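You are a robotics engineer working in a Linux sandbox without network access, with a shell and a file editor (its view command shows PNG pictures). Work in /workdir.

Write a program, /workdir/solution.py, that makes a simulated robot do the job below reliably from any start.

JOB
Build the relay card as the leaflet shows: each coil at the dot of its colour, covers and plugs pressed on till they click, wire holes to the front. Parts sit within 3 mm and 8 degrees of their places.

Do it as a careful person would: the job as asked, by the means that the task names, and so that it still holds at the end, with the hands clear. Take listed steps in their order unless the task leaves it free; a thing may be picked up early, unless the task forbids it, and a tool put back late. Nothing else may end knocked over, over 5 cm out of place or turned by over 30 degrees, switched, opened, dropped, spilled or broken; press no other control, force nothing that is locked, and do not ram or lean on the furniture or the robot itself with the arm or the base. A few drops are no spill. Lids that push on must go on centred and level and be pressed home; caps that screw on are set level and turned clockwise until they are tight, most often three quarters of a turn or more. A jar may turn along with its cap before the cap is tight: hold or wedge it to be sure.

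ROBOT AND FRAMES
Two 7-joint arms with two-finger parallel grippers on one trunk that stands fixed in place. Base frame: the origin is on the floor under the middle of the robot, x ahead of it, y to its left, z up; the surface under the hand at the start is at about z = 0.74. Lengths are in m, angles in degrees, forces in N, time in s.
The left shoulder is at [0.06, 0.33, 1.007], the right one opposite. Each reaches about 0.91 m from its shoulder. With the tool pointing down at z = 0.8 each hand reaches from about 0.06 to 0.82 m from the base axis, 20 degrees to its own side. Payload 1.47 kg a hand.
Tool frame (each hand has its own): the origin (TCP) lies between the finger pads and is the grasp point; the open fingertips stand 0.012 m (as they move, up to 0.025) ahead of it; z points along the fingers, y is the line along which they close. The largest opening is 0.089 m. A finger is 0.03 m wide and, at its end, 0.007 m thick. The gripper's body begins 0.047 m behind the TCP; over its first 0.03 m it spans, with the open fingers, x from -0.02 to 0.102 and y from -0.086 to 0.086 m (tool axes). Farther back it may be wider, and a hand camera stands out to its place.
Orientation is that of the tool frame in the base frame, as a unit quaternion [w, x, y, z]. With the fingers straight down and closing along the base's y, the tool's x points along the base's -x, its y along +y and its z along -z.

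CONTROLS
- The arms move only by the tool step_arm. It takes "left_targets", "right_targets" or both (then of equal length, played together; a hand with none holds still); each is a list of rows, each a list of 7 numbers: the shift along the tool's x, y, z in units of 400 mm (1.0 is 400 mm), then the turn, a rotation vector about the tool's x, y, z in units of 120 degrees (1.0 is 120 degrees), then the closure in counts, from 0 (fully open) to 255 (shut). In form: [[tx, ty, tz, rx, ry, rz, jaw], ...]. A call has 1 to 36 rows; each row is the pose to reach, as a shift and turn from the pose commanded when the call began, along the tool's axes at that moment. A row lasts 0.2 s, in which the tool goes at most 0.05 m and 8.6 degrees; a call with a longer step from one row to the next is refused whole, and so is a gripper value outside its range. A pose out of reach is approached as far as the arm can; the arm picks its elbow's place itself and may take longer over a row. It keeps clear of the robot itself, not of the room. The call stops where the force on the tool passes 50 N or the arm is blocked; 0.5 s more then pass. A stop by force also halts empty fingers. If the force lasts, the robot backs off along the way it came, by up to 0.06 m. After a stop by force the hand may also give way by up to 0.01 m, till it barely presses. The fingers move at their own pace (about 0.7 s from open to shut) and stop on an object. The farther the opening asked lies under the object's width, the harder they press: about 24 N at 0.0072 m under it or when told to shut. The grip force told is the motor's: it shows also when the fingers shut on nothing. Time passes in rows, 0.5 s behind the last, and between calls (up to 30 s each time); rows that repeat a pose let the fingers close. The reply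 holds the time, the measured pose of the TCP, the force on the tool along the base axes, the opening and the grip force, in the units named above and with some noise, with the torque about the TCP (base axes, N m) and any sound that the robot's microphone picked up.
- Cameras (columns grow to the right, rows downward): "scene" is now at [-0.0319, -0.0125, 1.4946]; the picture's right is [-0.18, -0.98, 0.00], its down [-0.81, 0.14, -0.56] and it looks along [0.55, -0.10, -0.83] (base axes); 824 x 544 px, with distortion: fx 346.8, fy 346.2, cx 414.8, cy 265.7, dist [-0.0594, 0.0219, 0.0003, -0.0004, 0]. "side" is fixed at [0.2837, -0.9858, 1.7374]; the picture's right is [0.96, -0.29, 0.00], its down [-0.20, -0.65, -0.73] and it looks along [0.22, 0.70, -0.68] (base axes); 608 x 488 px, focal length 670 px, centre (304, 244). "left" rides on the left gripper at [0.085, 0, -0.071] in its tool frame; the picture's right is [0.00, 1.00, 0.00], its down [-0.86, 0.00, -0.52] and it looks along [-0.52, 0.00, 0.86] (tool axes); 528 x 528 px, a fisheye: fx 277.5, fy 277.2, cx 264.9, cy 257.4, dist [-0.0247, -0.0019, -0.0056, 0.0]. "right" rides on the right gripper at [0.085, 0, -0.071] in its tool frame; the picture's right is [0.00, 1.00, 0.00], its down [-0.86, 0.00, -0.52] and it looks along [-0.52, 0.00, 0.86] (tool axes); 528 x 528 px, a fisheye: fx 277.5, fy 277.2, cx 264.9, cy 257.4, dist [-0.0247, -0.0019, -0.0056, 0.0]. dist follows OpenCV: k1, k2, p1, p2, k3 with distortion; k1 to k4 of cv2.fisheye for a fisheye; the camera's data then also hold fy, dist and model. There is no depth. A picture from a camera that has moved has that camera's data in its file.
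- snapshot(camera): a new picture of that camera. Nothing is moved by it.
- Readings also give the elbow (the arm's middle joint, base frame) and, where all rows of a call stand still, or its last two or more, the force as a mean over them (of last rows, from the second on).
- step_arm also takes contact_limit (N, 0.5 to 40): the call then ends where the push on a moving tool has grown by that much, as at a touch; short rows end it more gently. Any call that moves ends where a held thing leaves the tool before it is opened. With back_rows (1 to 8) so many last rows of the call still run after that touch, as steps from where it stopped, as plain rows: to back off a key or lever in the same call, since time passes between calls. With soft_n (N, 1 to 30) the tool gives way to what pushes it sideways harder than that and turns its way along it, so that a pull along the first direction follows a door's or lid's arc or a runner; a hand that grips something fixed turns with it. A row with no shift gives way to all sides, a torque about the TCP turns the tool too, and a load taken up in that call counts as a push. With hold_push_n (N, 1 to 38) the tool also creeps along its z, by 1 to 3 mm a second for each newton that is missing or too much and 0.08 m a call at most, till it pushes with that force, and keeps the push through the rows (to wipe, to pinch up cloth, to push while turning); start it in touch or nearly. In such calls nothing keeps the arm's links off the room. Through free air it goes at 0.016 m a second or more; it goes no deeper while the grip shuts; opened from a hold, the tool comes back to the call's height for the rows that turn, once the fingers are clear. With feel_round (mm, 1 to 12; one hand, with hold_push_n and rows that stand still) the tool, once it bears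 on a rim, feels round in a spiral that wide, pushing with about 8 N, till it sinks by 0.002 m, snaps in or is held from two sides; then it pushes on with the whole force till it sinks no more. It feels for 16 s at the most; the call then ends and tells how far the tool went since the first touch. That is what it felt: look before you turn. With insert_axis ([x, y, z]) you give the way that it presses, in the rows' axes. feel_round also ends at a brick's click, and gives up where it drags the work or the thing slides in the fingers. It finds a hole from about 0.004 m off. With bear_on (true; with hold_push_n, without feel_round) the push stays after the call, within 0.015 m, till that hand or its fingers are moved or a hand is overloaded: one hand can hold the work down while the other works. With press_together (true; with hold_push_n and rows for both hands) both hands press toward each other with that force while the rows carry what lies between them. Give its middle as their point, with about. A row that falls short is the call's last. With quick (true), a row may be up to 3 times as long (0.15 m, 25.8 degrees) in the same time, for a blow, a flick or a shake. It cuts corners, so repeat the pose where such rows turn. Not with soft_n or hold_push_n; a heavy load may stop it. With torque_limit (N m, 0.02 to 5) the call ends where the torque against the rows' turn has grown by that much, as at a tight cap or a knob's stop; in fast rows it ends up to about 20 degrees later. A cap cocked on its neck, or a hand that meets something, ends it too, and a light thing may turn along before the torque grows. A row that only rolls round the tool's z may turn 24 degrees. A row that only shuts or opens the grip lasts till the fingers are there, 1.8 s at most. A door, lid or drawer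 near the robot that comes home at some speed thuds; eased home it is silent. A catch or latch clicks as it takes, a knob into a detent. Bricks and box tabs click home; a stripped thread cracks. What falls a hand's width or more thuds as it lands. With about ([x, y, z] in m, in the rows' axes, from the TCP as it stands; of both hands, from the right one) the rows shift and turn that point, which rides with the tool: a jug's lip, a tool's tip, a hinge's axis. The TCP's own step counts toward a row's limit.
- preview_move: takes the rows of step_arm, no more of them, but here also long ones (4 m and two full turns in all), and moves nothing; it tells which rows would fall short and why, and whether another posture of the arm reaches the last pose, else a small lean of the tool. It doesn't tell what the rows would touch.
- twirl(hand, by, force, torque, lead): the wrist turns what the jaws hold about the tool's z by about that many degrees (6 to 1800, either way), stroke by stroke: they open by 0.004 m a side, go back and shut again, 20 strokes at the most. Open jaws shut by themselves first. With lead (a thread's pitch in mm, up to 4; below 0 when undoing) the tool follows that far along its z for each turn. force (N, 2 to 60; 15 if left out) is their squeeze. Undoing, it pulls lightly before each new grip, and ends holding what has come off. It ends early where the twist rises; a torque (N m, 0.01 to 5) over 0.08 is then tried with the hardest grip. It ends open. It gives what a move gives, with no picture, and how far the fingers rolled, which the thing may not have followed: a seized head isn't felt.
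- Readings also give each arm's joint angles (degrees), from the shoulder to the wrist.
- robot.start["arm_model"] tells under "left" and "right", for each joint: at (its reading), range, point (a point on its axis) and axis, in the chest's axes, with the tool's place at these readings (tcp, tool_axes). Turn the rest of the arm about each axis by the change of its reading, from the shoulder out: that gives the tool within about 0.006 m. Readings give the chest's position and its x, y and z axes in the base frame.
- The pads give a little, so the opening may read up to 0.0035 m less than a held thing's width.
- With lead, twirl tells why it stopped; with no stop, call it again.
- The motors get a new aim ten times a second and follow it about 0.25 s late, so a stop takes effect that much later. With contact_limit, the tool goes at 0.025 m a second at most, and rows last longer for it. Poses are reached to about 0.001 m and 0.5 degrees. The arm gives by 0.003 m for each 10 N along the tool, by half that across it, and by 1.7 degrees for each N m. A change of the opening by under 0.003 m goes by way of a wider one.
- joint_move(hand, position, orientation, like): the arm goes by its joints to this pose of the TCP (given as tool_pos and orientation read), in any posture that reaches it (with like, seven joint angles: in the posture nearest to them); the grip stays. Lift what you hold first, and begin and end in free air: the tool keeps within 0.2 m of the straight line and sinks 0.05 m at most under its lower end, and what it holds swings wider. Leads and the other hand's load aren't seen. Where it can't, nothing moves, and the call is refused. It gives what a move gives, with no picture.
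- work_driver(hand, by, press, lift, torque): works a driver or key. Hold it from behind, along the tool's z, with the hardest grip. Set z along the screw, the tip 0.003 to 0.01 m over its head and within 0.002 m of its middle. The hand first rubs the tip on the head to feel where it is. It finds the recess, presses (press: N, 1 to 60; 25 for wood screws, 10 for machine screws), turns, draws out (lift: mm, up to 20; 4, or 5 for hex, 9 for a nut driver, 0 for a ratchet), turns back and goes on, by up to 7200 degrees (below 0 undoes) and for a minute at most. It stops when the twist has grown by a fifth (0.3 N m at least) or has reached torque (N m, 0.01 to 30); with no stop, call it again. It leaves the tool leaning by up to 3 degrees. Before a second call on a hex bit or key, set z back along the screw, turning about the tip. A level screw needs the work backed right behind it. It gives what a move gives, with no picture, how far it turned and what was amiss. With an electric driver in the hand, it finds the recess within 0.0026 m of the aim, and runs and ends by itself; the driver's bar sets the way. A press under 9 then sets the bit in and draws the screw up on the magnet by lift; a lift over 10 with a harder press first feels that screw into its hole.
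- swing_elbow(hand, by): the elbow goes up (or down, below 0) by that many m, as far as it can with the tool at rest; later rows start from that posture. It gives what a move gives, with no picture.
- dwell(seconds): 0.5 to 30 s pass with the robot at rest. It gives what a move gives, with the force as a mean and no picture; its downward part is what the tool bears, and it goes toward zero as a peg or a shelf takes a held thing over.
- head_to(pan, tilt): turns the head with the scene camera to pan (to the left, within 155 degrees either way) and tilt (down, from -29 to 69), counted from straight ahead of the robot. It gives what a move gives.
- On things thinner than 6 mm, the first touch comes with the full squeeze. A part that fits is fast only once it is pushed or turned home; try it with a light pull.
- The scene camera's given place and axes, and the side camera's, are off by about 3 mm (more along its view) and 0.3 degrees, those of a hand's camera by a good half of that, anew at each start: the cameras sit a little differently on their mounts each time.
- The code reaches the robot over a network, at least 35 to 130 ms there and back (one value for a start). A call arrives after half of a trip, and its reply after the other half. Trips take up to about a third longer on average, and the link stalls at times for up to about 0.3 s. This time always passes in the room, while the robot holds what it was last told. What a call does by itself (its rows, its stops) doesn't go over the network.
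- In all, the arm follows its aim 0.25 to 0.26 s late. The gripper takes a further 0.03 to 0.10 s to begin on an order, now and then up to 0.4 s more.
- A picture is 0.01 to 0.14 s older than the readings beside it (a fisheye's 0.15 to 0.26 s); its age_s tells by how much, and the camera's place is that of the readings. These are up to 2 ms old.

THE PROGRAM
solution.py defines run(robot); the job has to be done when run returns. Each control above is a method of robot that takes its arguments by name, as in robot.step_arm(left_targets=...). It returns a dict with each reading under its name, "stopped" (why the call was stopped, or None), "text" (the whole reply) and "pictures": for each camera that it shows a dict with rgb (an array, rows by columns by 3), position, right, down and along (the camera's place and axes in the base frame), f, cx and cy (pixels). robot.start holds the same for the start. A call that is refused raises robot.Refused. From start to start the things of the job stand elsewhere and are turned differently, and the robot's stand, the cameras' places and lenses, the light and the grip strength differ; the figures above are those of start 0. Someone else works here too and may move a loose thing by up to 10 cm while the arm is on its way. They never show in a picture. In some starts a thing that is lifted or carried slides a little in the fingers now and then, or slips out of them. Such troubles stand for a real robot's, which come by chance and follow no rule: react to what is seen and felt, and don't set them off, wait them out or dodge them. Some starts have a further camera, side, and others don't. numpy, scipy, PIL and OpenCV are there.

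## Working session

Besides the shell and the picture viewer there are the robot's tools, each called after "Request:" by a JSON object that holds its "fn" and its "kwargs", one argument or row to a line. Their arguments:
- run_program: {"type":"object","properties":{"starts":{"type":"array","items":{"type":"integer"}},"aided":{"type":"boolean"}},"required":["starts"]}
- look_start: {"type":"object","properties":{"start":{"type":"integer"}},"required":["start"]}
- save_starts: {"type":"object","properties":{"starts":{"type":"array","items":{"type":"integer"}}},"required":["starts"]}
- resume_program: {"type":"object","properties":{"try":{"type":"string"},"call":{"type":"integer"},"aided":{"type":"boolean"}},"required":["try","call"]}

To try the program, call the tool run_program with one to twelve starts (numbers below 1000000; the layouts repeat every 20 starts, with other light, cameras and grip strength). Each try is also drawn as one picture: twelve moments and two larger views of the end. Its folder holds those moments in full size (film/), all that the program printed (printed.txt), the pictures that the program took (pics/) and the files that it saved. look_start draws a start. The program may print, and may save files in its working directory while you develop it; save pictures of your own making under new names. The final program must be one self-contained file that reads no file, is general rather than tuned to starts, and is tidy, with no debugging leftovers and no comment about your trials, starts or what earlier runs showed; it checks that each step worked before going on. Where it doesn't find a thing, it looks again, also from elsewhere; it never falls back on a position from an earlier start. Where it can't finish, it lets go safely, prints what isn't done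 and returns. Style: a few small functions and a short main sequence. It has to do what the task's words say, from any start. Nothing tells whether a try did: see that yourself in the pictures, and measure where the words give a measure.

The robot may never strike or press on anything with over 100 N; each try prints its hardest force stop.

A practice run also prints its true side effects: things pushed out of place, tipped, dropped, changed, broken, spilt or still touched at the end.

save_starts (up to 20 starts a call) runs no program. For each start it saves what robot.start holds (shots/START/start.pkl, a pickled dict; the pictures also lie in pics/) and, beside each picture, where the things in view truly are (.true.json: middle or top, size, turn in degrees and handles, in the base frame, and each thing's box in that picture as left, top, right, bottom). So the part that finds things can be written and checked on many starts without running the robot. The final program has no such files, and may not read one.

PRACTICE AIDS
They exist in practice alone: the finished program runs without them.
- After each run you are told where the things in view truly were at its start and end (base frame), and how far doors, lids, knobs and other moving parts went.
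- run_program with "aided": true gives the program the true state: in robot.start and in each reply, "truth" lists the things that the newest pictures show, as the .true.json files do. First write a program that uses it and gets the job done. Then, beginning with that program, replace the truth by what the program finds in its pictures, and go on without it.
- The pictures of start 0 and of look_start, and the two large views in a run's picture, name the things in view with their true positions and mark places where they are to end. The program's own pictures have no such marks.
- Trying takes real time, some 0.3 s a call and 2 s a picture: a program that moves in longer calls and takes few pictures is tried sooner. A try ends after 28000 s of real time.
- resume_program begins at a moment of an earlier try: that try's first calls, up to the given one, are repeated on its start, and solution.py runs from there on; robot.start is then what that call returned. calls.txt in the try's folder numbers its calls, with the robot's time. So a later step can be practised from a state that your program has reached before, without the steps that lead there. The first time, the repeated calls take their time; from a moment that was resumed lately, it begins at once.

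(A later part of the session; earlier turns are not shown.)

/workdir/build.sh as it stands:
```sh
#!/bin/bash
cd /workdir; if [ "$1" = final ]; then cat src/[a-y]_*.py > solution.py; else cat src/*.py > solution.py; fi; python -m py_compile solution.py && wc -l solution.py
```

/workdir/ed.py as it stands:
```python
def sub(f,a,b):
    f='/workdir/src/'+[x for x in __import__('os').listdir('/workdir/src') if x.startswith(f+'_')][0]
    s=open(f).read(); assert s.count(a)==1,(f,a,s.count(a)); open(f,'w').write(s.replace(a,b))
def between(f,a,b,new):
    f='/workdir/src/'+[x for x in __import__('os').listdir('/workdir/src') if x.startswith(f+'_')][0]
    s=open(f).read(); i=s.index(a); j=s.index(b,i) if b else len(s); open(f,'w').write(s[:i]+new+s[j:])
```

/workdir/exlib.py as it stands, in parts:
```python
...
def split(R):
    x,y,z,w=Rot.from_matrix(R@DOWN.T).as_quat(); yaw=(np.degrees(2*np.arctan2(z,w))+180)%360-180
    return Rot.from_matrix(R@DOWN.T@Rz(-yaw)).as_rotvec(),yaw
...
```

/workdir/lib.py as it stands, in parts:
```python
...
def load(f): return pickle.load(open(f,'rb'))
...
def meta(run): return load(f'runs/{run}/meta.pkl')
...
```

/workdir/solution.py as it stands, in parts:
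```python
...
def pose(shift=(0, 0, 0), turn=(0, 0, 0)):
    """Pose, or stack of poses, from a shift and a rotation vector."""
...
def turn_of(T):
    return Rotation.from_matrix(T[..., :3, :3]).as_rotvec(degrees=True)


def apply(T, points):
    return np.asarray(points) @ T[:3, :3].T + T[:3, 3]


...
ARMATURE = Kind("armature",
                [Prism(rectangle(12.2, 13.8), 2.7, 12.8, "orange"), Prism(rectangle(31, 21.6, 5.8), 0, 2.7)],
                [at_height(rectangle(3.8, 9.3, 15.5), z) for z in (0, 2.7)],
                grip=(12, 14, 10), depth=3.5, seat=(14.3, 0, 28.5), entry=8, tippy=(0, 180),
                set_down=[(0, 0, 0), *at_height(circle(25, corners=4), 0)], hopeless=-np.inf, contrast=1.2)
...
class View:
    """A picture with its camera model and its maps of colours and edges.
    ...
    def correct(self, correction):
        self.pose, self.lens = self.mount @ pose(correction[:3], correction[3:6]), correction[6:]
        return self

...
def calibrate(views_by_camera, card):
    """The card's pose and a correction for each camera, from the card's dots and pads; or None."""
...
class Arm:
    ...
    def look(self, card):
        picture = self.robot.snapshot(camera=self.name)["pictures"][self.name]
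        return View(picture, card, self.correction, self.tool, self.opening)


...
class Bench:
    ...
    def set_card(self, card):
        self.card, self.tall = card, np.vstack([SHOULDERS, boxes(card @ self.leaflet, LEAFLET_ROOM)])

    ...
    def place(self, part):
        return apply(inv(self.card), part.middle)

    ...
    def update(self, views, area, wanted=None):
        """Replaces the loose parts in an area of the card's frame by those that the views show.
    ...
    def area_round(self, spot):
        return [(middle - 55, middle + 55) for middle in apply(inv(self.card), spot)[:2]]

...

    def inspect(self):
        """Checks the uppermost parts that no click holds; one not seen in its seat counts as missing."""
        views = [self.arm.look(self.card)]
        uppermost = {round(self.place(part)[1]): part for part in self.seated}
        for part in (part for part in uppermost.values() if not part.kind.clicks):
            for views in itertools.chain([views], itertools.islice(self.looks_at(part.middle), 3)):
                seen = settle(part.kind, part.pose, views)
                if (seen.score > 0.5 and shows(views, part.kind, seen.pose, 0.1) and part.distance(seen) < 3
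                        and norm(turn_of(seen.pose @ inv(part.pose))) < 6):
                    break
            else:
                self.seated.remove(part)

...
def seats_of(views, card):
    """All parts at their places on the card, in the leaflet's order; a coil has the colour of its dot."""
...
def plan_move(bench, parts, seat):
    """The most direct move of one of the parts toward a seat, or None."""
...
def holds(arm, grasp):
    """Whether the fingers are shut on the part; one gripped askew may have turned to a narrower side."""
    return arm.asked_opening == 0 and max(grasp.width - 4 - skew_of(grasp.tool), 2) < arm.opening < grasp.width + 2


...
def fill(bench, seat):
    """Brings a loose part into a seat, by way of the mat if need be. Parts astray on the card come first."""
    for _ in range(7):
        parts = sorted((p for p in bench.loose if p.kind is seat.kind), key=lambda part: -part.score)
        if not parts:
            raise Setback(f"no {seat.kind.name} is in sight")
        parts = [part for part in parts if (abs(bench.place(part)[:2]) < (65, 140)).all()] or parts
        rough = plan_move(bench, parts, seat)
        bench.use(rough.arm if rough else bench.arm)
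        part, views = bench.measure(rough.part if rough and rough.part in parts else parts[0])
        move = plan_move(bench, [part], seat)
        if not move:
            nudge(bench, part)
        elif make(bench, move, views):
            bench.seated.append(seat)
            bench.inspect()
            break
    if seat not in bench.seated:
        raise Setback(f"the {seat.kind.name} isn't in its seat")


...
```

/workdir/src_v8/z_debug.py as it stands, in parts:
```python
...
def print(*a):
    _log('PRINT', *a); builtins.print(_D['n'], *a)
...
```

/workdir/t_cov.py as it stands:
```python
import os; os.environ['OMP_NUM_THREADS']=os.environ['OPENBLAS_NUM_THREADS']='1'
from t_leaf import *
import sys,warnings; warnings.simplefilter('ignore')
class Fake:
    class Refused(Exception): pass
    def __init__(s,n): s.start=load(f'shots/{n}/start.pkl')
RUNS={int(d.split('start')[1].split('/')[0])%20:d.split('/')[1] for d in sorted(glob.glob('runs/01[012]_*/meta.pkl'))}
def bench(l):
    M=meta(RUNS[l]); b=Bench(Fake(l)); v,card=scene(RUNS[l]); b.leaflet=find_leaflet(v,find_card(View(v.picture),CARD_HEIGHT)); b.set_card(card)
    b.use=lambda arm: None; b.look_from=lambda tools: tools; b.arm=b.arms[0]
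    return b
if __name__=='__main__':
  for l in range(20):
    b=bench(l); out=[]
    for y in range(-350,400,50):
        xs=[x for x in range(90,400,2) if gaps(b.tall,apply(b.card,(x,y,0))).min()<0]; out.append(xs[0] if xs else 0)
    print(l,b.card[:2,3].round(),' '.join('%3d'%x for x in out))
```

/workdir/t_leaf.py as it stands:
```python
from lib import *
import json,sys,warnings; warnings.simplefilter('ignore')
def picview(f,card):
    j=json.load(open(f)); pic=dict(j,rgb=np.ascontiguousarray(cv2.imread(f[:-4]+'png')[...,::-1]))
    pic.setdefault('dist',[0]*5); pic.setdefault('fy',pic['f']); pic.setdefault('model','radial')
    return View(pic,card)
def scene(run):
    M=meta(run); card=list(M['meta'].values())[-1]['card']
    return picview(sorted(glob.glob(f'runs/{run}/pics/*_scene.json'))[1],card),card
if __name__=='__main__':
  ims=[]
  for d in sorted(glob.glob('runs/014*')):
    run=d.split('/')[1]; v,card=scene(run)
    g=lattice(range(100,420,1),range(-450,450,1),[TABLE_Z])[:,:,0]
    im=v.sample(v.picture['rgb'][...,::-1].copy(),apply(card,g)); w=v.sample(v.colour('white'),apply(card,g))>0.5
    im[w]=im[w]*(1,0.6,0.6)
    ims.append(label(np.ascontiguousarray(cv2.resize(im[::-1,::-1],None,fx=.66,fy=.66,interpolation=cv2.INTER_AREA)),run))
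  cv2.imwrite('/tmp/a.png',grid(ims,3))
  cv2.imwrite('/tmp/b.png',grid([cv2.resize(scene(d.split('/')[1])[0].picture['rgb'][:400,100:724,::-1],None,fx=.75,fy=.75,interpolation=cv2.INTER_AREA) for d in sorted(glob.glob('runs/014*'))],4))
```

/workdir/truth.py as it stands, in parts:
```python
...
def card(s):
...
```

```bash
cd /workdir && python - <<'E'
import cv2,numpy as np
ims=[]
for n in (335,343,371,391,400,403):
    im=cv2.resize(cv2.imread(f'runs/018_start206/pics/{n}_left.png')[110:410,114:414],(450,450),interpolation=cv2.INTER_CUBIC); cv2.putText(im,str(n),(4,16),0,0.6,(0,255,255),2); ims.append(im)
cv2.imwrite('/tmp/s206.png',np.vstack([np.hstack(ims[i:i+3]) for i in (0,3)]))
from ed import *
between('d','    def inspect(self):','            for views in itertools.chain','''    def inspect(self, newest=None):
        """Checks the newest part, unless it has clicked, and the uncovered armatures, which nothing holds.

        One that isn't seen in its seat counts as missing.
        """
        views = [self.arm.look(self.card)]
        uppermost = {round(self.place(part)[1]): part for part in self.seated}.values()
        for part in (p for p in uppermost if p.kind is ARMATURE or (p is newest and not p.kind.clicks)):
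''')
sub('f','bench.inspect()','bench.inspect(seat)')
E
./build.sh final; diff final_v8.py solution.py
cat > t_206.py <<'E'
from t_cov import *
import json
b=bench(6); card=b.card
def V(n,h='left'):
    p=json.load(open(f'runs/018_start206/pics/{n:03d}_{h}.json')); p['rgb']=np.ascontiguousarray(cv2.imread(f'runs/018_start206/pics/{n:03d}_{h}.png')[...,::-1])
    m=next(iter(meta(RUNS[6])['meta'].values())); mount=lambda p:pose(np.multiply(p['position'],1000),turn_of(np.array([p[k] for k in('right','down','along')]).T))
    return View(p,card,np.zeros(9),mount(p)@inv(mount(m['pic']))@m['tool'],0)
ns=sorted(int(f.split('/')[-1].split('_')[0]) for f in glob.glob('runs/018_start206/pics/*_left.json'))[1:5]
card,(c,)=calibrate([[V(n) for n in ns]],card); b.set_card(card); print(ns,card[:3,3],c)
b.seats=seats_of([V(n).correct(c) for n in ns],card); b.seated=b.seats[:7]; b.setbacks=1
b.update([V(n).correct(c) for n in (397,400)],b.area_round(apply(card,(15,-60,0))))
for p in b.loose: print(p.kind.name,eul(inv(card)@p.pose),p.score)
m=plan_move(b,[p for p in b.loose if p.kind is ARMATURE],b.seats[7]); print(m and (m.final,m.arm.name,m.grasp.cost))
E
python t_206.py
```

```text
1338 solution.py
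948,949c948,952
<     def inspect(self):
<         """Checks the uppermost parts that no click holds; one not seen in its seat counts as missing."""
---
>     def inspect(self, newest=None):
>         """Checks the newest part, unless it has clicked, and the uncovered armatures, which nothing holds.
> 
>         One that isn't seen in its seat counts as missing.
>         """
951,952c954,955
<         uppermost = {round(self.place(part)[1]): part for part in self.seated}
<         for part in (part for part in uppermost.values() if not part.kind.clicks):
---
>         uppermost = {round(self.place(part)[1]): part for part in self.seated}.values()
>         for part in (p for p in uppermost if p.kind is ARMATURE or (p is newest and not p.kind.clicks)):
1290c1293
<             bench.inspect()
---
>             bench.inspect(seat)
[10, 14, 17, 21] [540.61  30.3  752.17] [-0.55  0.07 -1.75 -0.    0.28 -0.04 -0.05  0.19  0.12]
armature [ 14.2 -89.9  28.8   0.5  -0.   -0. ] 1.031829109572551
(True, 'right', np.float64(2.0))
```

View /tmp/s206.png

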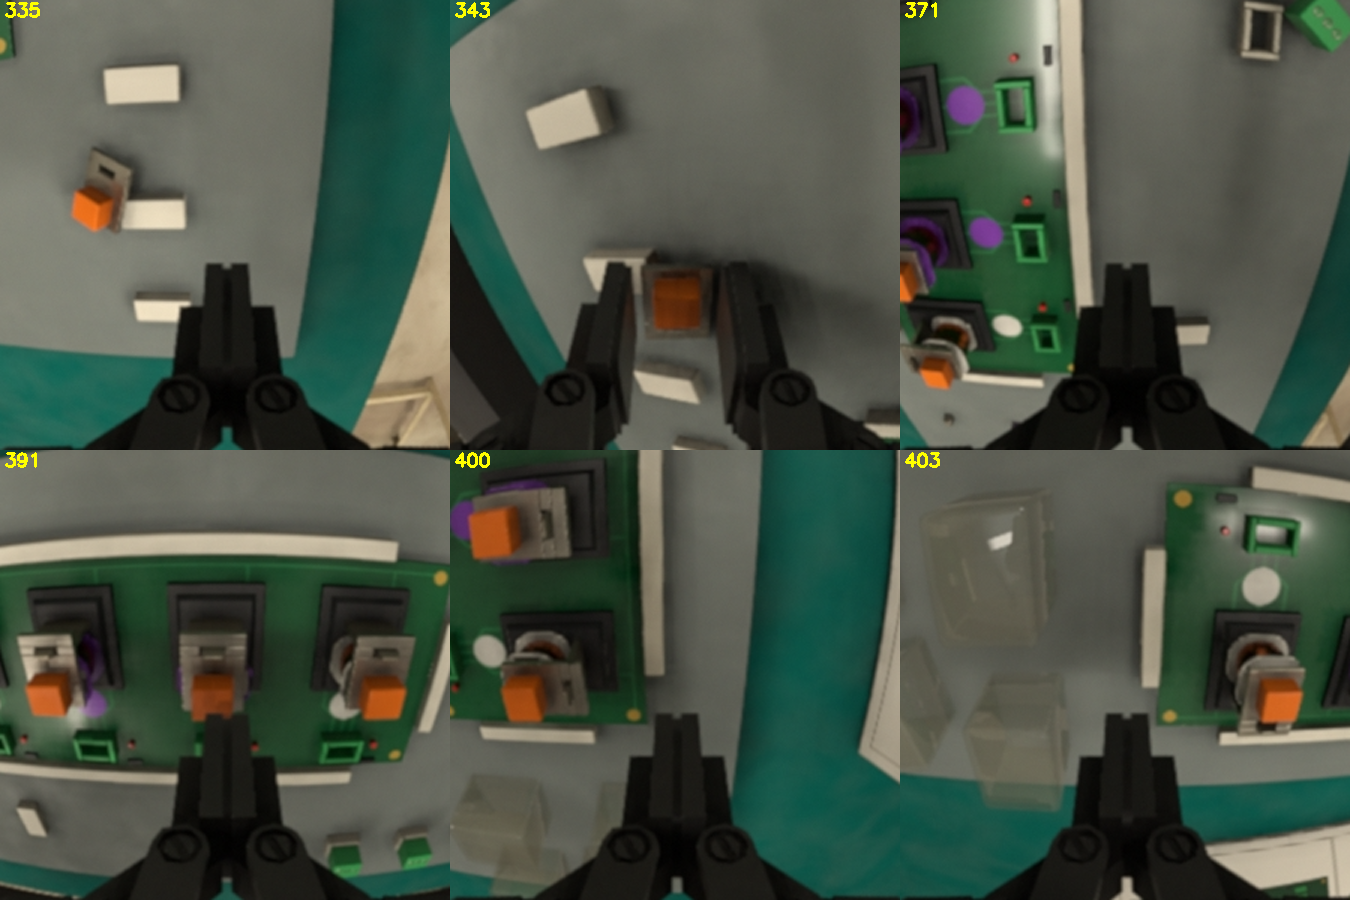

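```bash
cd /workdir && cp solution.py final_v9.py && rm -rf src_v9 && cp -r src src_v9; for r in 010 011 017 018; do for d in runs/${r}_*; do echo -n "${d##*start}:$(stat -c %y $d/pics/000_left.png | cut -c12-16)-$(stat -c %y $d/printed.txt | cut -c12-16) "; done; echo; done; awk 'length>120' solution.py; ps aux --sort=-%cpu | head -3 | cut -c1-150
```

```text
40:00:00-20:17 47:00:00-20:01 48:00:00-20:01 55:00:00-19:52 58:00:00-19:55 59:00:00-19:53 
61:00:00-21:20 63:00:00-21:20 64:00:00-21:25 65:00:00-21:38 69:00:00-21:28 72:00:00-21:19 
161:00:00-09:03 163:00:00-08:49 164:00:00-08:46 165:00:00-08:50 167:00:00-09:03 169:00:00-09:02 172:00:00-08:56 173:00:00-09:06 175:00:00-08:49 176:00:00-08:45 178:00:00-08:51 179:00:00-08:50 
1003:00:00-09:58 200:00:00-09:56 2009:00:00-09:56 202:00:00-10:19 206:00:00-10:44 208:00:00-10:11 210:00:00-09:58 211:00:00-10:04 214:00:00-09:58 217:00:00-10:07 3013:00:00-09:57 4018:00:00-09:57 
USER       PID %CPU %MEM    VSZ   RSS TTY      STAT START   TIME COMMAND
agent    30868  4.2  0.0   5772  3284 ?        S    10:48   0:00 bash /dev/fd/3
root     28905  0.7  0.0      0     0 ?        I    Dec22   7:34 [kdamond.0]
```

Request:
{"fn": "run_program", "kwargs": {
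  "starts": [206,300,304,305,306,310,312,314,315,316,319]
}}

```text
start 206: the program ran to its end; ended at 1162 s after 557 calls; force stops 0; side effects: none; picture: runs/019_start206/film.png
truly, at the start (base frame, m): white coil middle [0.595, 0.23, 0.758], turned -90.0 degrees; relay armature middle [0.644, 0.241, 0.754], turned 130.0 degrees; purple coil middle [0.595, 0.285, 0.758], turned -90.0 degrees; relay armature middle [0.522, 0.359, 0.746], turned -35.0 degrees; purple coil middle [0.54, 0.23, 0.758], turned -90.0 degrees; relay armature middle [0.463, 0.266, 0.755], turned 0.0 degrees; white coil middle [0.54, 0.285, 0.758], turned -90.0 degrees; relay armature middle [0.452, 0.218, 0.76], turned 163.0 degrees; clear relay cover middle [0.59, -0.16, 0.77], turned -90.0 degrees; green terminal plug middle [0.393, -0.038, 0.761], turned -40.0 degrees; clear relay cover middle [0.573, -0.22, 0.77], turned 101.0 degrees; green terminal plug middle [0.41, -0.08, 0.761], turned -90.0 degrees; clear relay cover middle [0.51, -0.16, 0.77], turned -90.0 degrees; green terminal plug middle [0.41, -0.13, 0.761], turned -90.0 degrees; clear relay cover middle [0.51, -0.23, 0.77], turned -90.0 degrees; green terminal plug middle [0.41, -0.18, 0.761], turned -90.0 degrees
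truly, at the end (base frame, m): white coil middle [0.554, -0.06, 0.769], turned -89.0 degrees; relay armature middle [0.56, -0.06, 0.787], turned -90.0 degrees; purple coil middle [0.554, 0.06, 0.769], turned 90.0 degrees; relay armature middle [0.56, 0.06, 0.787], turned -90.0 degrees; purple coil middle [0.554, 0.0, 0.769], turned 90.0 degrees; relay armature middle [0.56, 0.119, 0.787], turned -90.0 degrees; white coil middle [0.554, 0.12, 0.769], turned 90.0 degrees; relay armature middle [0.56, 0.0, 0.787], turned -90.0 degrees; clear relay cover middle [0.559, -0.06, 0.777], turned 90.0 degrees; green terminal plug middle [0.5, -0.061, 0.765], turned -90.0 degrees; clear relay cover middle [0.559, 0.0, 0.777], turned 90.0 degrees; green terminal plug middle [0.5, -0.001, 0.765], turned -91.0 degrees; clear relay cover middle [0.559, 0.12, 0.777], turned -90.0 degrees; green terminal plug middle [0.5, 0.12, 0.765], turned -91.0 degrees; clear relay cover middle [0.559, 0.06, 0.777], turned -90.0 degrees; green terminal plug middle [0.5, 0.059, 0.765], turned -91.0 degrees
Setback: the armature is no longer where it was.
The card is built.

start 300: the program ran to its end; ended at 1010 s after 485 calls; force stops 0; side effects: none; picture: runs/019_start300/film.png
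truly, at the start (base frame, m): white coil middle [0.595, 0.13, 0.758], turned -90.0 degrees; relay armature middle [0.638, 0.112, 0.755], turned 152.0 degrees; purple coil middle [0.595, 0.185, 0.758], turned -90.0 degrees; relay armature middle [0.329, 0.013, 0.746], turned 14.0 degrees; purple coil middle [0.54, 0.13, 0.758], turned -90.0 degrees; relay armature middle [0.673, 0.209, 0.746], turned -72.0 degrees; white coil middle [0.546, 0.202, 0.758], turned -117.0 degrees; relay armature middle [0.343, -0.273, 0.751], turned 113.0 degrees; clear relay cover middle [0.59, -0.26, 0.77], turned -90.0 degrees; green terminal plug middle [0.41, -0.13, 0.761], turned -90.0 degrees; clear relay cover middle [0.59, -0.33, 0.77], turned -90.0 degrees; green terminal plug middle [0.41, -0.18, 0.761], turned -90.0 degrees; clear relay cover middle [0.52, -0.242, 0.77], turned 36.0 degrees; green terminal plug middle [0.429, -0.226, 0.761], turned 89.0 degrees; clear relay cover middle [0.51, -0.33, 0.77], turned -90.0 degrees; green terminal plug middle [0.411, -0.264, 0.761], turned 21.0 degrees
truly, at the end (base frame, m): white coil middle [0.554, -0.16, 0.769], turned 90.0 degrees; relay armature middle [0.56, 0.021, 0.787], turned -91.0 degrees; purple coil middle [0.554, -0.04, 0.769], turned 90.0 degrees; relay armature middle [0.56, -0.099, 0.787], turned -90.0 degrees; purple coil middle [0.554, -0.1, 0.769], turned 90.0 degrees; relay armature middle [0.561, -0.039, 0.787], turned -90.0 degrees; white coil middle [0.554, 0.02, 0.769], turned 90.0 degrees; relay armature middle [0.56, -0.16, 0.787], turned -90.0 degrees; clear relay cover middle [0.559, -0.1, 0.777], turned -90.0 degrees; green terminal plug middle [0.5, -0.1, 0.765], turned -90.0 degrees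; clear relay cover middle [0.559, -0.16, 0.777], turned -90.0 degrees; green terminal plug middle [0.5, -0.04, 0.765], turned -90.0 degrees; clear relay cover middle [0.559, 0.02, 0.777], turned 90.0 degrees; green terminal plug middle [0.5, 0.02, 0.765], turned -90.0 degrees; clear relay cover middle [0.559, -0.04, 0.777], turned -90.0 degrees; green terminal plug middle [0.501, -0.16, 0.765], turned -90.0 degrees
The card is built.

start 304: the program ran to its end; ended at 1308 s after 591 calls; force stops 0; side effects: none; picture: runs/019_start304/film.png
truly, at the start (base frame, m): white coil middle [0.495, 0.18, 0.758], turned -90.0 degrees; relay armature middle [0.282, -0.022, 0.755], turned 35.0 degrees; purple coil middle [0.495, 0.235, 0.758], turned -90.0 degrees; relay armature middle [0.324, 0.151, 0.755], turned 56.0 degrees; purple coil middle [0.419, 0.174, 0.758], turned 40.0 degrees; relay armature middle [0.357, 0.244, 0.759], turned -155.0 degrees; white coil middle [0.44, 0.235, 0.758], turned -90.0 degrees; relay armature middle [0.245, 0.28, 0.751], turned 79.0 degrees; clear relay cover middle [0.49, -0.21, 0.77], turned -90.0 degrees; green terminal plug middle [0.31, -0.08, 0.761], turned -90.0 degrees; clear relay cover middle [0.49, -0.28, 0.77], turned -90.0 degrees; green terminal plug middle [0.31, -0.13, 0.761], turned -90.0 degrees; clear relay cover middle [0.41, -0.21, 0.77], turned -90.0 degrees; green terminal plug middle [0.31, -0.18, 0.761], turned -90.0 degrees; clear relay cover middle [0.41, -0.28, 0.77], turned -90.0 degrees; green terminal plug middle [0.292, -0.246, 0.761], turned 49.0 degrees
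truly, at the end (base frame, m): white coil middle [0.454, -0.11, 0.769], turned 90.0 degrees; relay armature middle [0.461, -0.11, 0.787], turned -90.0 degrees; purple coil middle [0.454, 0.01, 0.769], turned -90.0 degrees; relay armature middle [0.461, 0.07, 0.787], turned -90.0 degrees; purple coil middle [0.454, -0.05, 0.769], turned 90.0 degrees; relay armature middle [0.46, 0.011, 0.787], turned -91.0 degrees; white coil middle [0.454, 0.07, 0.769], turned -90.0 degrees; relay armature middle [0.46, -0.05, 0.787], turned -90.0 degrees; clear relay cover middle [0.459, -0.11, 0.777], turned 90.0 degrees; green terminal plug middle [0.4, 0.01, 0.765], turned -90.0 degrees; clear relay cover middle [0.459, 0.01, 0.777], turned 90.0 degrees; green terminal plug middle [0.4, -0.05, 0.765], turned -91.0 degrees; clear relay cover middle [0.459, 0.07, 0.777], turned -90.0 degrees; green terminal plug middle [0.4, -0.11, 0.765], turned -90.0 degrees; clear relay cover middle [0.459, -0.05, 0.777], turned -90.0 degrees; green terminal plug middle [0.4, 0.07, 0.765], turned -90.0 degrees
Setback: something is in the way to the armature.
The card is built.

start 305: the program ran to its end; ended at 1106 s after 555 calls; force stops 0; side effects: none; picture: runs/019_start305/film.png
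truly, at the start (base frame, m): white coil middle [0.545, 0.18, 0.758], turned -90.0 degrees; relay armature middle [0.379, 0.295, 0.746], turned 106.0 degrees; purple coil middle [0.545, 0.235, 0.758], turned -90.0 degrees; relay armature middle [0.335, 0.104, 0.755], turned -41.0 degrees; purple coil middle [0.49, 0.18, 0.758], turned -90.0 degrees; relay armature middle [0.3, -0.101, 0.752], turned -43.0 degrees; white coil middle [0.49, 0.235, 0.758], turned -90.0 degrees; relay armature middle [0.333, 0.225, 0.755], turned 118.0 degrees; clear relay cover middle [0.54, -0.21, 0.77], turned -90.0 degrees; green terminal plug middle [0.36, -0.08, 0.761], turned -90.0 degrees; clear relay cover middle [0.54, -0.28, 0.77], turned -90.0 degrees; green terminal plug middle [0.367, -0.148, 0.761], turned -90.0 degrees; clear relay cover middle [0.443, -0.193, 0.77], turned -56.0 degrees; green terminal plug middle [0.36, -0.18, 0.761], turned -90.0 degrees; clear relay cover middle [0.46, -0.28, 0.77], turned -90.0 degrees; green terminal plug middle [0.36, -0.23, 0.761], turned -90.0 degrees
truly, at the end (base frame, m): white coil middle [0.504, 0.07, 0.769], turned 90.0 degrees; relay armature middle [0.51, 0.01, 0.787], turned -90.0 degrees; purple coil middle [0.504, 0.01, 0.769], turned -90.0 degrees; relay armature middle [0.51, -0.05, 0.787], turned -90.0 degrees; purple coil middle [0.504, -0.05, 0.769], turned -90.0 degrees; relay armature middle [0.511, 0.07, 0.787], turned -90.0 degrees; white coil middle [0.504, -0.11, 0.769], turned -90.0 degrees; relay armature middle [0.51, -0.11, 0.787], turned -90.0 degrees; clear relay cover middle [0.509, -0.11, 0.777], turned -90.0 degrees; green terminal plug middle [0.45, -0.11, 0.765], turned -91.0 degrees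; clear relay cover middle [0.509, -0.05, 0.777], turned -90.0 degrees; green terminal plug middle [0.45, 0.07, 0.765], turned -91.0 degrees; clear relay cover middle [0.509, 0.01, 0.777], turned 90.0 degrees; green terminal plug middle [0.45, 0.01, 0.765], turned -90.0 degrees; clear relay cover middle [0.509, 0.07, 0.777], turned -91.0 degrees; green terminal plug middle [0.45, -0.05, 0.765], turned -91.0 degrees
Setback: stopped (right hand): the held thing left the tool; the commanded pose is now the measured one.
The card is built.

start 306: the program ran to its end; ended at 1084 s after 528 calls; force stops 0; side effects: none; picture: runs/019_start306/film.png
truly, at the start (base frame, m): white coil middle [0.595, 0.23, 0.758], turned -90.0 degrees; relay armature middle [0.644, 0.241, 0.754], turned 130.0 degrees; purple coil middle [0.595, 0.285, 0.758], turned -90.0 degrees; relay armature middle [0.522, 0.36, 0.746], turned -35.0 degrees; purple coil middle [0.54, 0.23, 0.758], turned -90.0 degrees; relay armature middle [0.463, 0.267, 0.755], turned 0.0 degrees; white coil middle [0.54, 0.285, 0.758], turned -90.0 degrees; relay armature middle [0.452, 0.218, 0.76], turned 163.0 degrees; clear relay cover middle [0.59, -0.16, 0.77], turned -90.0 degrees; green terminal plug middle [0.393, -0.038, 0.761], turned -40.0 degrees; clear relay cover middle [0.573, -0.22, 0.77], turned 101.0 degrees; green terminal plug middle [0.41, -0.08, 0.761], turned -90.0 degrees; clear relay cover middle [0.51, -0.16, 0.77], turned -90.0 degrees; green terminal plug middle [0.41, -0.13, 0.761], turned -90.0 degrees; clear relay cover middle [0.51, -0.23, 0.77], turned -90.0 degrees; green terminal plug middle [0.41, -0.18, 0.761], turned -90.0 degrees
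truly, at the end (base frame, m): white coil middle [0.554, -0.06, 0.769], turned 90.0 degrees; relay armature middle [0.561, -0.06, 0.787], turned -89.0 degrees; purple coil middle [0.554, 0.06, 0.769], turned 90.0 degrees; relay armature middle [0.561, 0.12, 0.787], turned -91.0 degrees; purple coil middle [0.554, 0.0, 0.769], turned -90.0 degrees; relay armature middle [0.561, 0.06, 0.787], turned -90.0 degrees; white coil middle [0.554, 0.12, 0.769], turned 90.0 degrees; relay armature middle [0.561, 0.0, 0.787], turned -89.0 degrees; clear relay cover middle [0.559, -0.06, 0.777], turned 91.0 degrees; green terminal plug middle [0.5, 0.06, 0.765], turned -90.0 degrees; clear relay cover middle [0.559, 0.0, 0.777], turned 91.0 degrees; green terminal plug middle [0.5, 0.12, 0.765], turned -90.0 degrees; clear relay cover middle [0.559, 0.12, 0.777], turned 91.0 degrees; green terminal plug middle [0.5, 0.0, 0.765], turned -90.0 degrees; clear relay cover middle [0.559, 0.06, 0.777], turned 91.0 degrees; green terminal plug middle [0.5, -0.06, 0.765], turned -89.0 degrees
The card is built.

start 310: the program ran to its end; ended at 1202 s after 562 calls; force stops 0; side effects: none; picture: runs/019_start310/film.png
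truly, at the start (base frame, m): white coil middle [0.595, 0.18, 0.758], turned -90.0 degrees; relay armature middle [0.639, 0.143, 0.755], turned -12.0 degrees; purple coil middle [0.61, 0.246, 0.758], turned 21.0 degrees; relay armature middle [0.567, 0.315, 0.746], turned 99.0 degrees; purple coil middle [0.54, 0.18, 0.758], turned -90.0 degrees; relay armature middle [0.445, 0.223, 0.762], turned 4.0 degrees; white coil middle [0.551, 0.252, 0.758], turned 106.0 degrees; relay armature middle [0.414, -0.039, 0.755], turned -29.0 degrees; clear relay cover middle [0.59, -0.21, 0.77], turned -90.0 degrees; green terminal plug middle [0.41, -0.08, 0.761], turned -90.0 degrees; clear relay cover middle [0.59, -0.28, 0.77], turned -90.0 degrees; green terminal plug middle [0.41, -0.13, 0.761], turned -90.0 degrees; clear relay cover middle [0.51, -0.21, 0.77], turned -90.0 degrees; green terminal plug middle [0.41, -0.18, 0.761], turned -90.0 degrees; clear relay cover middle [0.51, -0.28, 0.77], turned -90.0 degrees; green terminal plug middle [0.41, -0.23, 0.761], turned -90.0 degrees
truly, at the end (base frame, m): white coil middle [0.554, 0.07, 0.769], turned 90.0 degrees; relay armature middle [0.56, 0.07, 0.787], turned -90.0 degrees; purple coil middle [0.553, -0.05, 0.769], turned -90.0 degrees; relay armature middle [0.56, -0.051, 0.787], turned -90.0 degrees; purple coil middle [0.554, 0.01, 0.769], turned -90.0 degrees; relay armature middle [0.56, 0.009, 0.787], turned -90.0 degrees; white coil middle [0.554, -0.11, 0.769], turned -90.0 degrees; relay armature middle [0.56, -0.11, 0.787], turned -90.0 degrees; clear relay cover middle [0.559, -0.11, 0.777], turned 90.0 degrees; green terminal plug middle [0.5, 0.07, 0.765], turned -90.0 degrees; clear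 relay cover middle [0.559, -0.05, 0.777], turned -90.0 degrees; green terminal plug middle [0.5, 0.01, 0.765], turned -90.0 degrees; clear relay cover middle [0.559, 0.07, 0.777], turned 90.0 degrees; green terminal plug middle [0.5, -0.05, 0.765], turned -90.0 degrees; clear relay cover middle [0.559, 0.01, 0.777], turned -90.0 degrees; green terminal plug middle [0.499, -0.11, 0.765], turned -90.0 degrees
Setback: stopped (left hand): the held thing left the tool; the commanded pose is now the measured one.
The card is built.

start 312: the program ran to its end; ended at 961 s after 463 calls; force stops 0; side effects: none; picture: runs/019_start312/film.png
truly, at the start (base frame, m): white coil middle [0.495, 0.08, 0.758], turned -90.0 degrees; relay armature middle [0.226, 0.094, 0.746], turned 90.0 degrees; purple coil middle [0.495, 0.135, 0.758], turned -90.0 degrees; relay armature middle [0.357, 0.191, 0.751], turned 85.0 degrees; purple coil middle [0.424, 0.067, 0.758], turned -152.0 degrees; relay armature middle [0.554, 0.185, 0.75], turned -7.0 degrees; white coil middle [0.44, 0.135, 0.758], turned -90.0 degrees; relay armature middle [0.229, -0.057, 0.746], turned 68.0 degrees; clear relay cover middle [0.49, -0.31, 0.77], turned -90.0 degrees; green terminal plug middle [0.31, -0.18, 0.761], turned -90.0 degrees; clear relay cover middle [0.49, -0.38, 0.77], turned -90.0 degrees; green terminal plug middle [0.31, -0.23, 0.761], turned -90.0 degrees; clear relay cover middle [0.426, -0.3, 0.77], turned -62.0 degrees; green terminal plug middle [0.31, -0.28, 0.761], turned -90.0 degrees; clear relay cover middle [0.41, -0.38, 0.77], turned -90.0 degrees; green terminal plug middle [0.31, -0.33, 0.761], turned -90.0 degrees
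truly, at the end (base frame, m): white coil middle [0.455, -0.21, 0.769], turned -90.0 degrees; relay armature middle [0.461, -0.09, 0.787], turned -91.0 degrees; purple coil middle [0.454, -0.15, 0.769], turned 90.0 degrees; relay armature middle [0.46, -0.15, 0.787], turned -90.0 degrees; purple coil middle [0.454, -0.09, 0.769], turned 90.0 degrees; relay armature middle [0.461, -0.209, 0.787], turned -90.0 degrees; white coil middle [0.455, -0.03, 0.769], turned -90.0 degrees; relay armature middle [0.461, -0.03, 0.787], turned -90.0 degrees; clear relay cover middle [0.459, -0.15, 0.777], turned -90.0 degrees; green terminal plug middle [0.4, -0.15, 0.765], turned -90.0 degrees; clear relay cover middle [0.459, -0.21, 0.777], turned -90.0 degrees; green terminal plug middle [0.4, -0.09, 0.765], turned -90.0 degrees; clear relay cover middle [0.459, -0.09, 0.777], turned -90.0 degrees; green terminal plug middle [0.4, -0.03, 0.765], turned -90.0 degrees; clear relay cover middle [0.459, -0.03, 0.777], turned 90.0 degrees; green terminal plug middle [0.4, -0.21, 0.765], turned -90.0 degrees
The card is built.

start 314: the program ran to its end; ended at 1092 s after 528 calls; force stops 0; side effects: none; picture: runs/019_start314/film.png
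truly, at the start (base frame, m): white coil middle [0.495, 0.18, 0.758], turned -90.0 degrees; relay armature middle [0.549, 0.04, 0.752], turned -176.0 degrees; purple coil middle [0.495, 0.235, 0.758], turned -90.0 degrees; relay armature middle [0.256, 0.061, 0.754], turned -139.0 degrees; purple coil middle [0.44, 0.18, 0.758], turned -90.0 degrees; relay armature middle [0.23, 0.259, 0.746], turned 108.0 degrees; white coil middle [0.44, 0.235, 0.758], turned -90.0 degrees; relay armature middle [0.313, 0.311, 0.746], turned -147.0 degrees; clear relay cover middle [0.49, -0.21, 0.77], turned -90.0 degrees; green terminal plug middle [0.31, -0.08, 0.761], turned -90.0 degrees; clear relay cover middle [0.49, -0.28, 0.77], turned -90.0 degrees; green terminal plug middle [0.31, -0.13, 0.761], turned -90.0 degrees; clear relay cover middle [0.41, -0.21, 0.77], turned -90.0 degrees; green terminal plug middle [0.31, -0.18, 0.761], turned -90.0 degrees; clear relay cover middle [0.416, -0.29, 0.77], turned 44.0 degrees; green terminal plug middle [0.31, -0.23, 0.761], turned -90.0 degrees
truly, at the end (base frame, m): white coil middle [0.454, -0.11, 0.769], turned 90.0 degrees; relay armature middle [0.461, -0.11, 0.787], turned -90.0 degrees; purple coil middle [0.454, 0.01, 0.769], turned -90.0 degrees; relay armature middle [0.461, -0.05, 0.787], turned -90.0 degrees; purple coil middle [0.454, -0.05, 0.769], turned 90.0 degrees; relay armature middle [0.46, 0.07, 0.787], turned -90.0 degrees; white coil middle [0.454, 0.07, 0.769], turned 90.0 degrees; relay armature middle [0.46, 0.01, 0.787], turned -90.0 degrees; clear relay cover middle [0.459, -0.11, 0.777], turned -90.0 degrees; green terminal plug middle [0.4, -0.111, 0.764], turned -90.0 degrees; clear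 relay cover middle [0.459, 0.01, 0.777], turned -90.0 degrees; green terminal plug middle [0.4, -0.05, 0.765], turned -90.0 degrees; clear relay cover middle [0.459, 0.07, 0.777], turned 90.0 degrees; green terminal plug middle [0.4, 0.07, 0.765], turned -90.0 degrees; clear relay cover middle [0.459, -0.05, 0.777], turned 90.0 degrees; green terminal plug middle [0.4, 0.01, 0.765], turned -90.0 degrees
Setback: the armature is no longer where it was.
The card is built.

start 315: the program ran to its end; ended at 924 s after 474 calls; force stops 0; side effects: none; picture: runs/019_start315/film.png
truly, at the start (base frame, m): white coil middle [0.545, 0.18, 0.758], turned -90.0 degrees; relay armature middle [0.306, 0.238, 0.754], turned -62.0 degrees; purple coil middle [0.545, 0.235, 0.758], turned -90.0 degrees; relay armature middle [0.358, 0.066, 0.761], turned 109.0 degrees; purple coil middle [0.49, 0.18, 0.758], turned -90.0 degrees; relay armature middle [0.276, 0.101, 0.746], turned -93.0 degrees; white coil middle [0.493, 0.253, 0.758], turned -7.0 degrees; relay armature middle [0.544, 0.332, 0.746], turned 170.0 degrees; clear relay cover middle [0.54, -0.21, 0.77], turned -90.0 degrees; green terminal plug middle [0.36, -0.08, 0.761], turned -90.0 degrees; clear relay cover middle [0.54, -0.28, 0.77], turned -90.0 degrees; green terminal plug middle [0.354, -0.148, 0.761], turned 76.0 degrees; clear relay cover middle [0.46, -0.21, 0.77], turned -90.0 degrees; green terminal plug middle [0.36, -0.18, 0.761], turned -90.0 degrees; clear relay cover middle [0.449, -0.293, 0.77], turned -47.0 degrees; green terminal plug middle [0.36, -0.23, 0.761], turned -90.0 degrees
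truly, at the end (base frame, m): white coil middle [0.504, 0.07, 0.769], turned 90.0 degrees; relay armature middle [0.511, -0.05, 0.787], turned -91.0 degrees; purple coil middle [0.504, 0.01, 0.769], turned 90.0 degrees; relay armature middle [0.511, -0.111, 0.787], turned -89.0 degrees; purple coil middle [0.504, -0.05, 0.769], turned 90.0 degrees; relay armature middle [0.511, 0.069, 0.787], turned -90.0 degrees; white coil middle [0.505, -0.11, 0.769], turned -90.0 degrees; relay armature middle [0.511, 0.009, 0.787], turned -90.0 degrees; clear relay cover middle [0.509, 0.01, 0.777], turned -90.0 degrees; green terminal plug middle [0.45, -0.05, 0.765], turned -90.0 degrees; clear relay cover middle [0.509, -0.05, 0.777], turned -90.0 degrees; green terminal plug middle [0.45, 0.07, 0.765], turned -90.0 degrees; clear relay cover middle [0.509, 0.07, 0.777], turned -90.0 degrees; green terminal plug middle [0.45, 0.01, 0.765], turned -90.0 degrees; clear relay cover middle [0.509, -0.11, 0.777], turned -90.0 degrees; green terminal plug middle [0.45, -0.11, 0.765], turned -90.0 degrees
The card is built.

start 316: the program ran to its end; ended at 1057 s after 509 calls; force stops 0; side effects: none; picture: runs/019_start316/film.png
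truly, at the start (base frame, m): white coil middle [0.601, 0.214, 0.758], turned -149.0 degrees; relay armature middle [0.343, 0.085, 0.746], turned -1.0 degrees; purple coil middle [0.595, 0.285, 0.758], turned -90.0 degrees; relay armature middle [0.678, 0.298, 0.746], turned -49.0 degrees; purple coil middle [0.54, 0.23, 0.758], turned -90.0 degrees; relay armature middle [0.392, 0.35, 0.746], turned 123.0 degrees; white coil middle [0.54, 0.285, 0.758], turned -90.0 degrees; relay armature middle [0.371, 0.202, 0.755], turned -13.0 degrees; clear relay cover middle [0.59, -0.16, 0.77], turned -90.0 degrees; green terminal plug middle [0.423, -0.011, 0.761], turned -58.0 degrees; clear relay cover middle [0.597, -0.241, 0.77], turned 106.0 degrees; green terminal plug middle [0.41, -0.08, 0.761], turned -90.0 degrees; clear relay cover middle [0.51, -0.16, 0.77], turned -90.0 degrees; green terminal plug middle [0.41, -0.13, 0.761], turned -90.0 degrees; clear relay cover middle [0.519, -0.238, 0.77], turned 11.0 degrees; green terminal plug middle [0.41, -0.18, 0.761], turned -90.0 degrees
truly, at the end (base frame, m): white coil middle [0.554, -0.06, 0.769], turned -90.0 degrees; relay armature middle [0.56, -0.06, 0.787], turned -90.0 degrees; purple coil middle [0.554, 0.06, 0.769], turned 90.0 degrees; relay armature middle [0.56, 0.12, 0.787], turned -90.0 degrees; purple coil middle [0.554, 0.0, 0.769], turned -90.0 degrees; relay armature middle [0.56, -0.001, 0.787], turned -90.0 degrees; white coil middle [0.553, 0.12, 0.769], turned 90.0 degrees; relay armature middle [0.56, 0.06, 0.787], turned -90.0 degrees; clear relay cover middle [0.559, 0.0, 0.777], turned 89.0 degrees; green terminal plug middle [0.5, 0.12, 0.765], turned -90.0 degrees; clear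 relay cover middle [0.559, 0.06, 0.777], turned 90.0 degrees; green terminal plug middle [0.5, 0.06, 0.765], turned -90.0 degrees; clear relay cover middle [0.559, -0.06, 0.777], turned 90.0 degrees; green terminal plug middle [0.5, 0.0, 0.765], turned -91.0 degrees; clear relay cover middle [0.559, 0.12, 0.777], turned 90.0 degrees; green terminal plug middle [0.5, -0.06, 0.764], turned -90.0 degrees
Setback: the cover is no longer where it was.
The card is built.

start 319: the program ran to its end; ended at 1521 s after 680 calls; force stops 0; side effects: none; picture: runs/019_start319/film.png
truly, at the start (base frame, m): white coil middle [0.595, 0.08, 0.758], turned -90.0 degrees; relay armature middle [0.483, 0.098, 0.755], turned -95.0 degrees; purple coil middle [0.595, 0.135, 0.758], turned -90.0 degrees; relay armature middle [0.64, -0.177, 0.755], turned -158.0 degrees; purple coil middle [0.54, 0.08, 0.758], turned -90.0 degrees; relay armature middle [0.553, 0.2, 0.75], turned 27.0 degrees; white coil middle [0.54, 0.135, 0.758], turned -90.0 degrees; relay armature middle [0.434, -0.104, 0.755], turned 6.0 degrees; clear relay cover middle [0.59, -0.31, 0.77], turned -90.0 degrees; green terminal plug middle [0.41, -0.18, 0.761], turned -90.0 degrees; clear relay cover middle [0.574, -0.382, 0.77], turned 9.0 degrees; green terminal plug middle [0.41, -0.23, 0.761], turned -90.0 degrees; clear relay cover middle [0.51, -0.31, 0.77], turned -90.0 degrees; green terminal plug middle [0.41, -0.28, 0.761], turned -90.0 degrees; clear relay cover middle [0.51, -0.38, 0.77], turned -90.0 degrees; green terminal plug middle [0.428, -0.314, 0.761], turned -99.0 degrees
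truly, at the end (base frame, m): white coil middle [0.554, -0.03, 0.769], turned 90.0 degrees; relay armature middle [0.56, -0.15, 0.787], turned -90.0 degrees; purple coil middle [0.554, -0.09, 0.769], turned -90.0 degrees; relay armature middle [0.56, -0.03, 0.787], turned -90.0 degrees; purple coil middle [0.554, -0.15, 0.769], turned -90.0 degrees; relay armature middle [0.56, -0.091, 0.787], turned -88.0 degrees; white coil middle [0.554, -0.21, 0.769], turned 90.0 degrees; relay armature middle [0.56, -0.209, 0.787], turned -92.0 degrees; clear relay cover middle [0.559, -0.09, 0.777], turned -90.0 degrees; green terminal plug middle [0.5, -0.03, 0.765], turned -90.0 degrees; clear relay cover middle [0.559, -0.21, 0.777], turned 90.0 degrees; green terminal plug middle [0.5, -0.09, 0.765], turned -90.0 degrees; clear relay cover middle [0.559, -0.03, 0.777], turned 91.0 degrees; green terminal plug middle [0.5, -0.15, 0.765], turned -89.0 degrees; clear relay cover middle [0.559, -0.15, 0.777], turned -90.0 degrees; green terminal plug middle [0.5, -0.21, 0.765], turned -89.0 degrees
Setback: stopped in row 1 (right hand): the held thing left the tool; the commanded pose is now the measured one.
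Setback: stopped in row 4 (left hand): the held thing left the tool; the commanded pose is now the measured one.
The card is built.
```

```bash
cd /workdir && md5sum solution.py final_v9.py runs/019_start319/solution.py && python - <<'E'
import glob,cv2,numpy as np
ims=[]
for d in sorted(glob.glob('runs/019_*')):
    im=cv2.imread(sorted(glob.glob(d+'/film/*.png'))[-1]); h,w=im.shape[:2]
    im=cv2.resize(im[int(.08*h):int(.78*h),int(.2*w):int(.8*w)],(460,354)); cv2.putText(im,d[-3:],(4,16),0,0.6,(0,0,255),2); ims.append(im)
ims.append(np.zeros_like(im))
cv2.imwrite('/tmp/end019.png',np.vstack([np.hstack(ims[i:i+4]) for i in (0,4,8)]))
E
```

```text
1a246377ba5c0f81e50ea8623e3e693f  solution.py
1a246377ba5c0f81e50ea8623e3e693f  final_v9.py
1a246377ba5c0f81e50ea8623e3e693f  runs/019_start319/solution.py
```

View /tmp/end019.png

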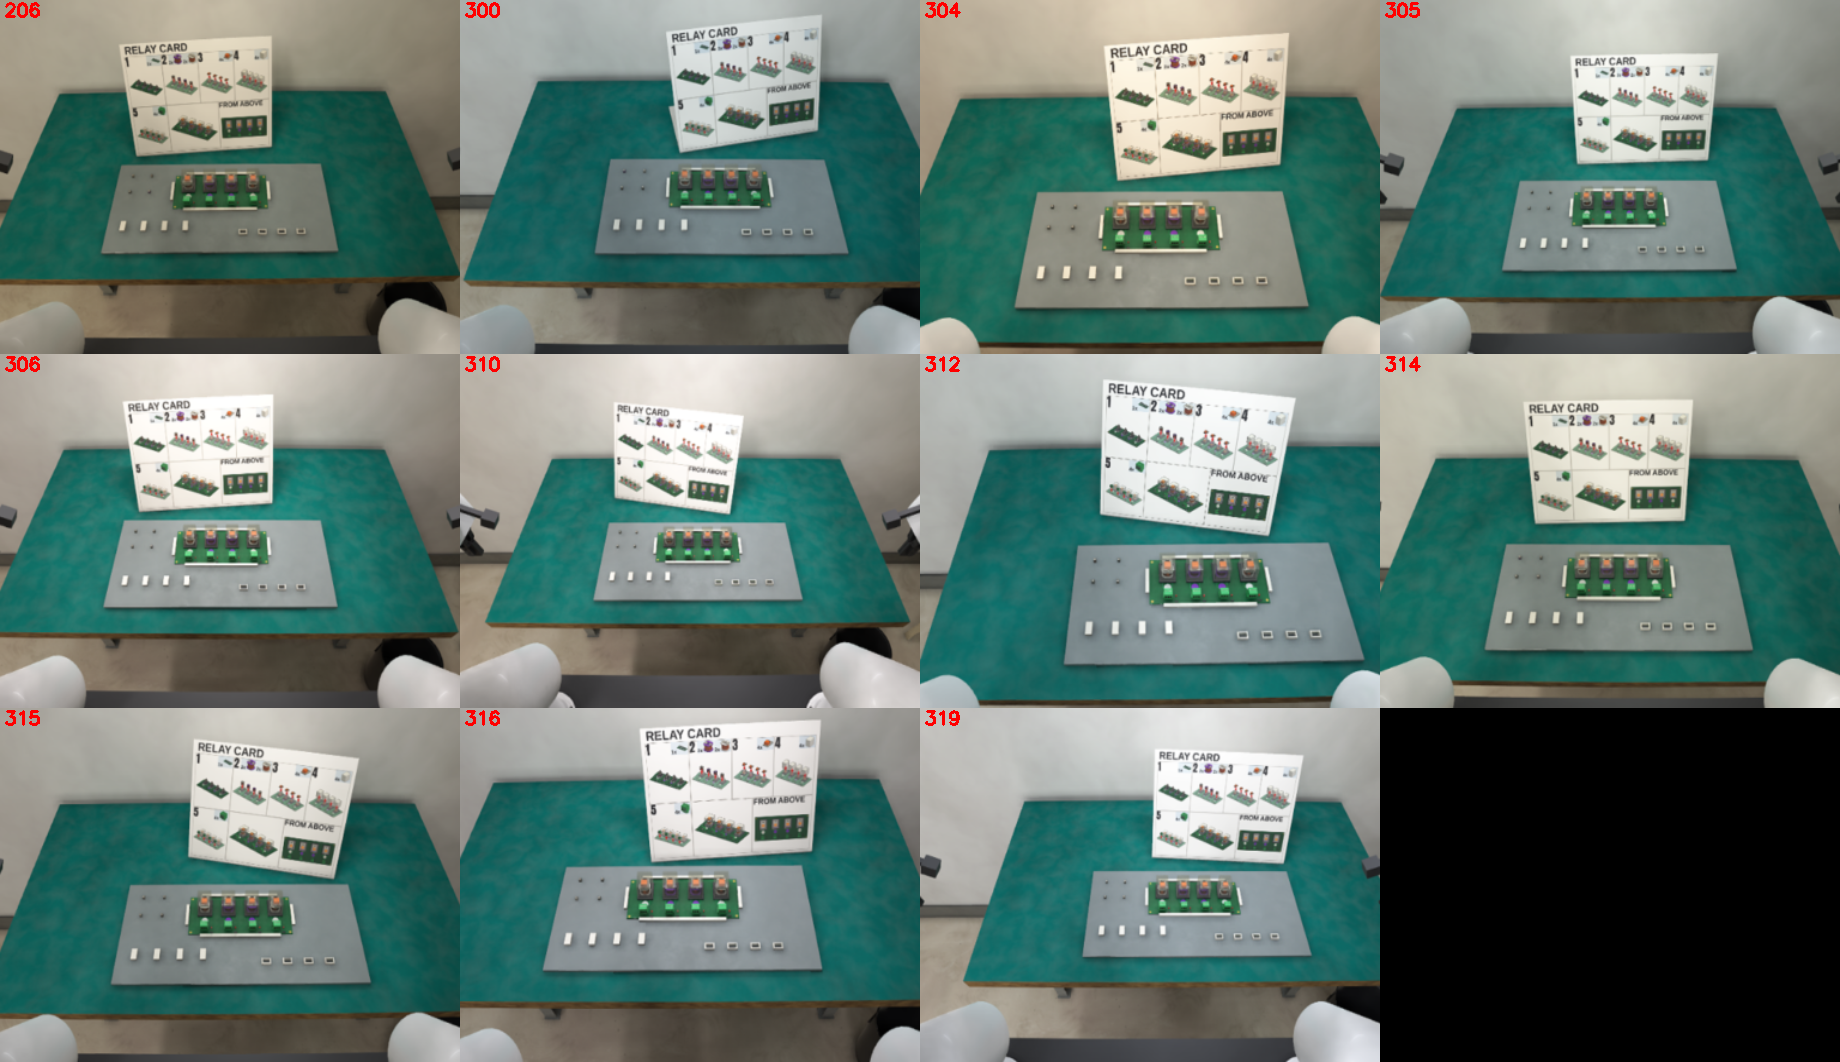

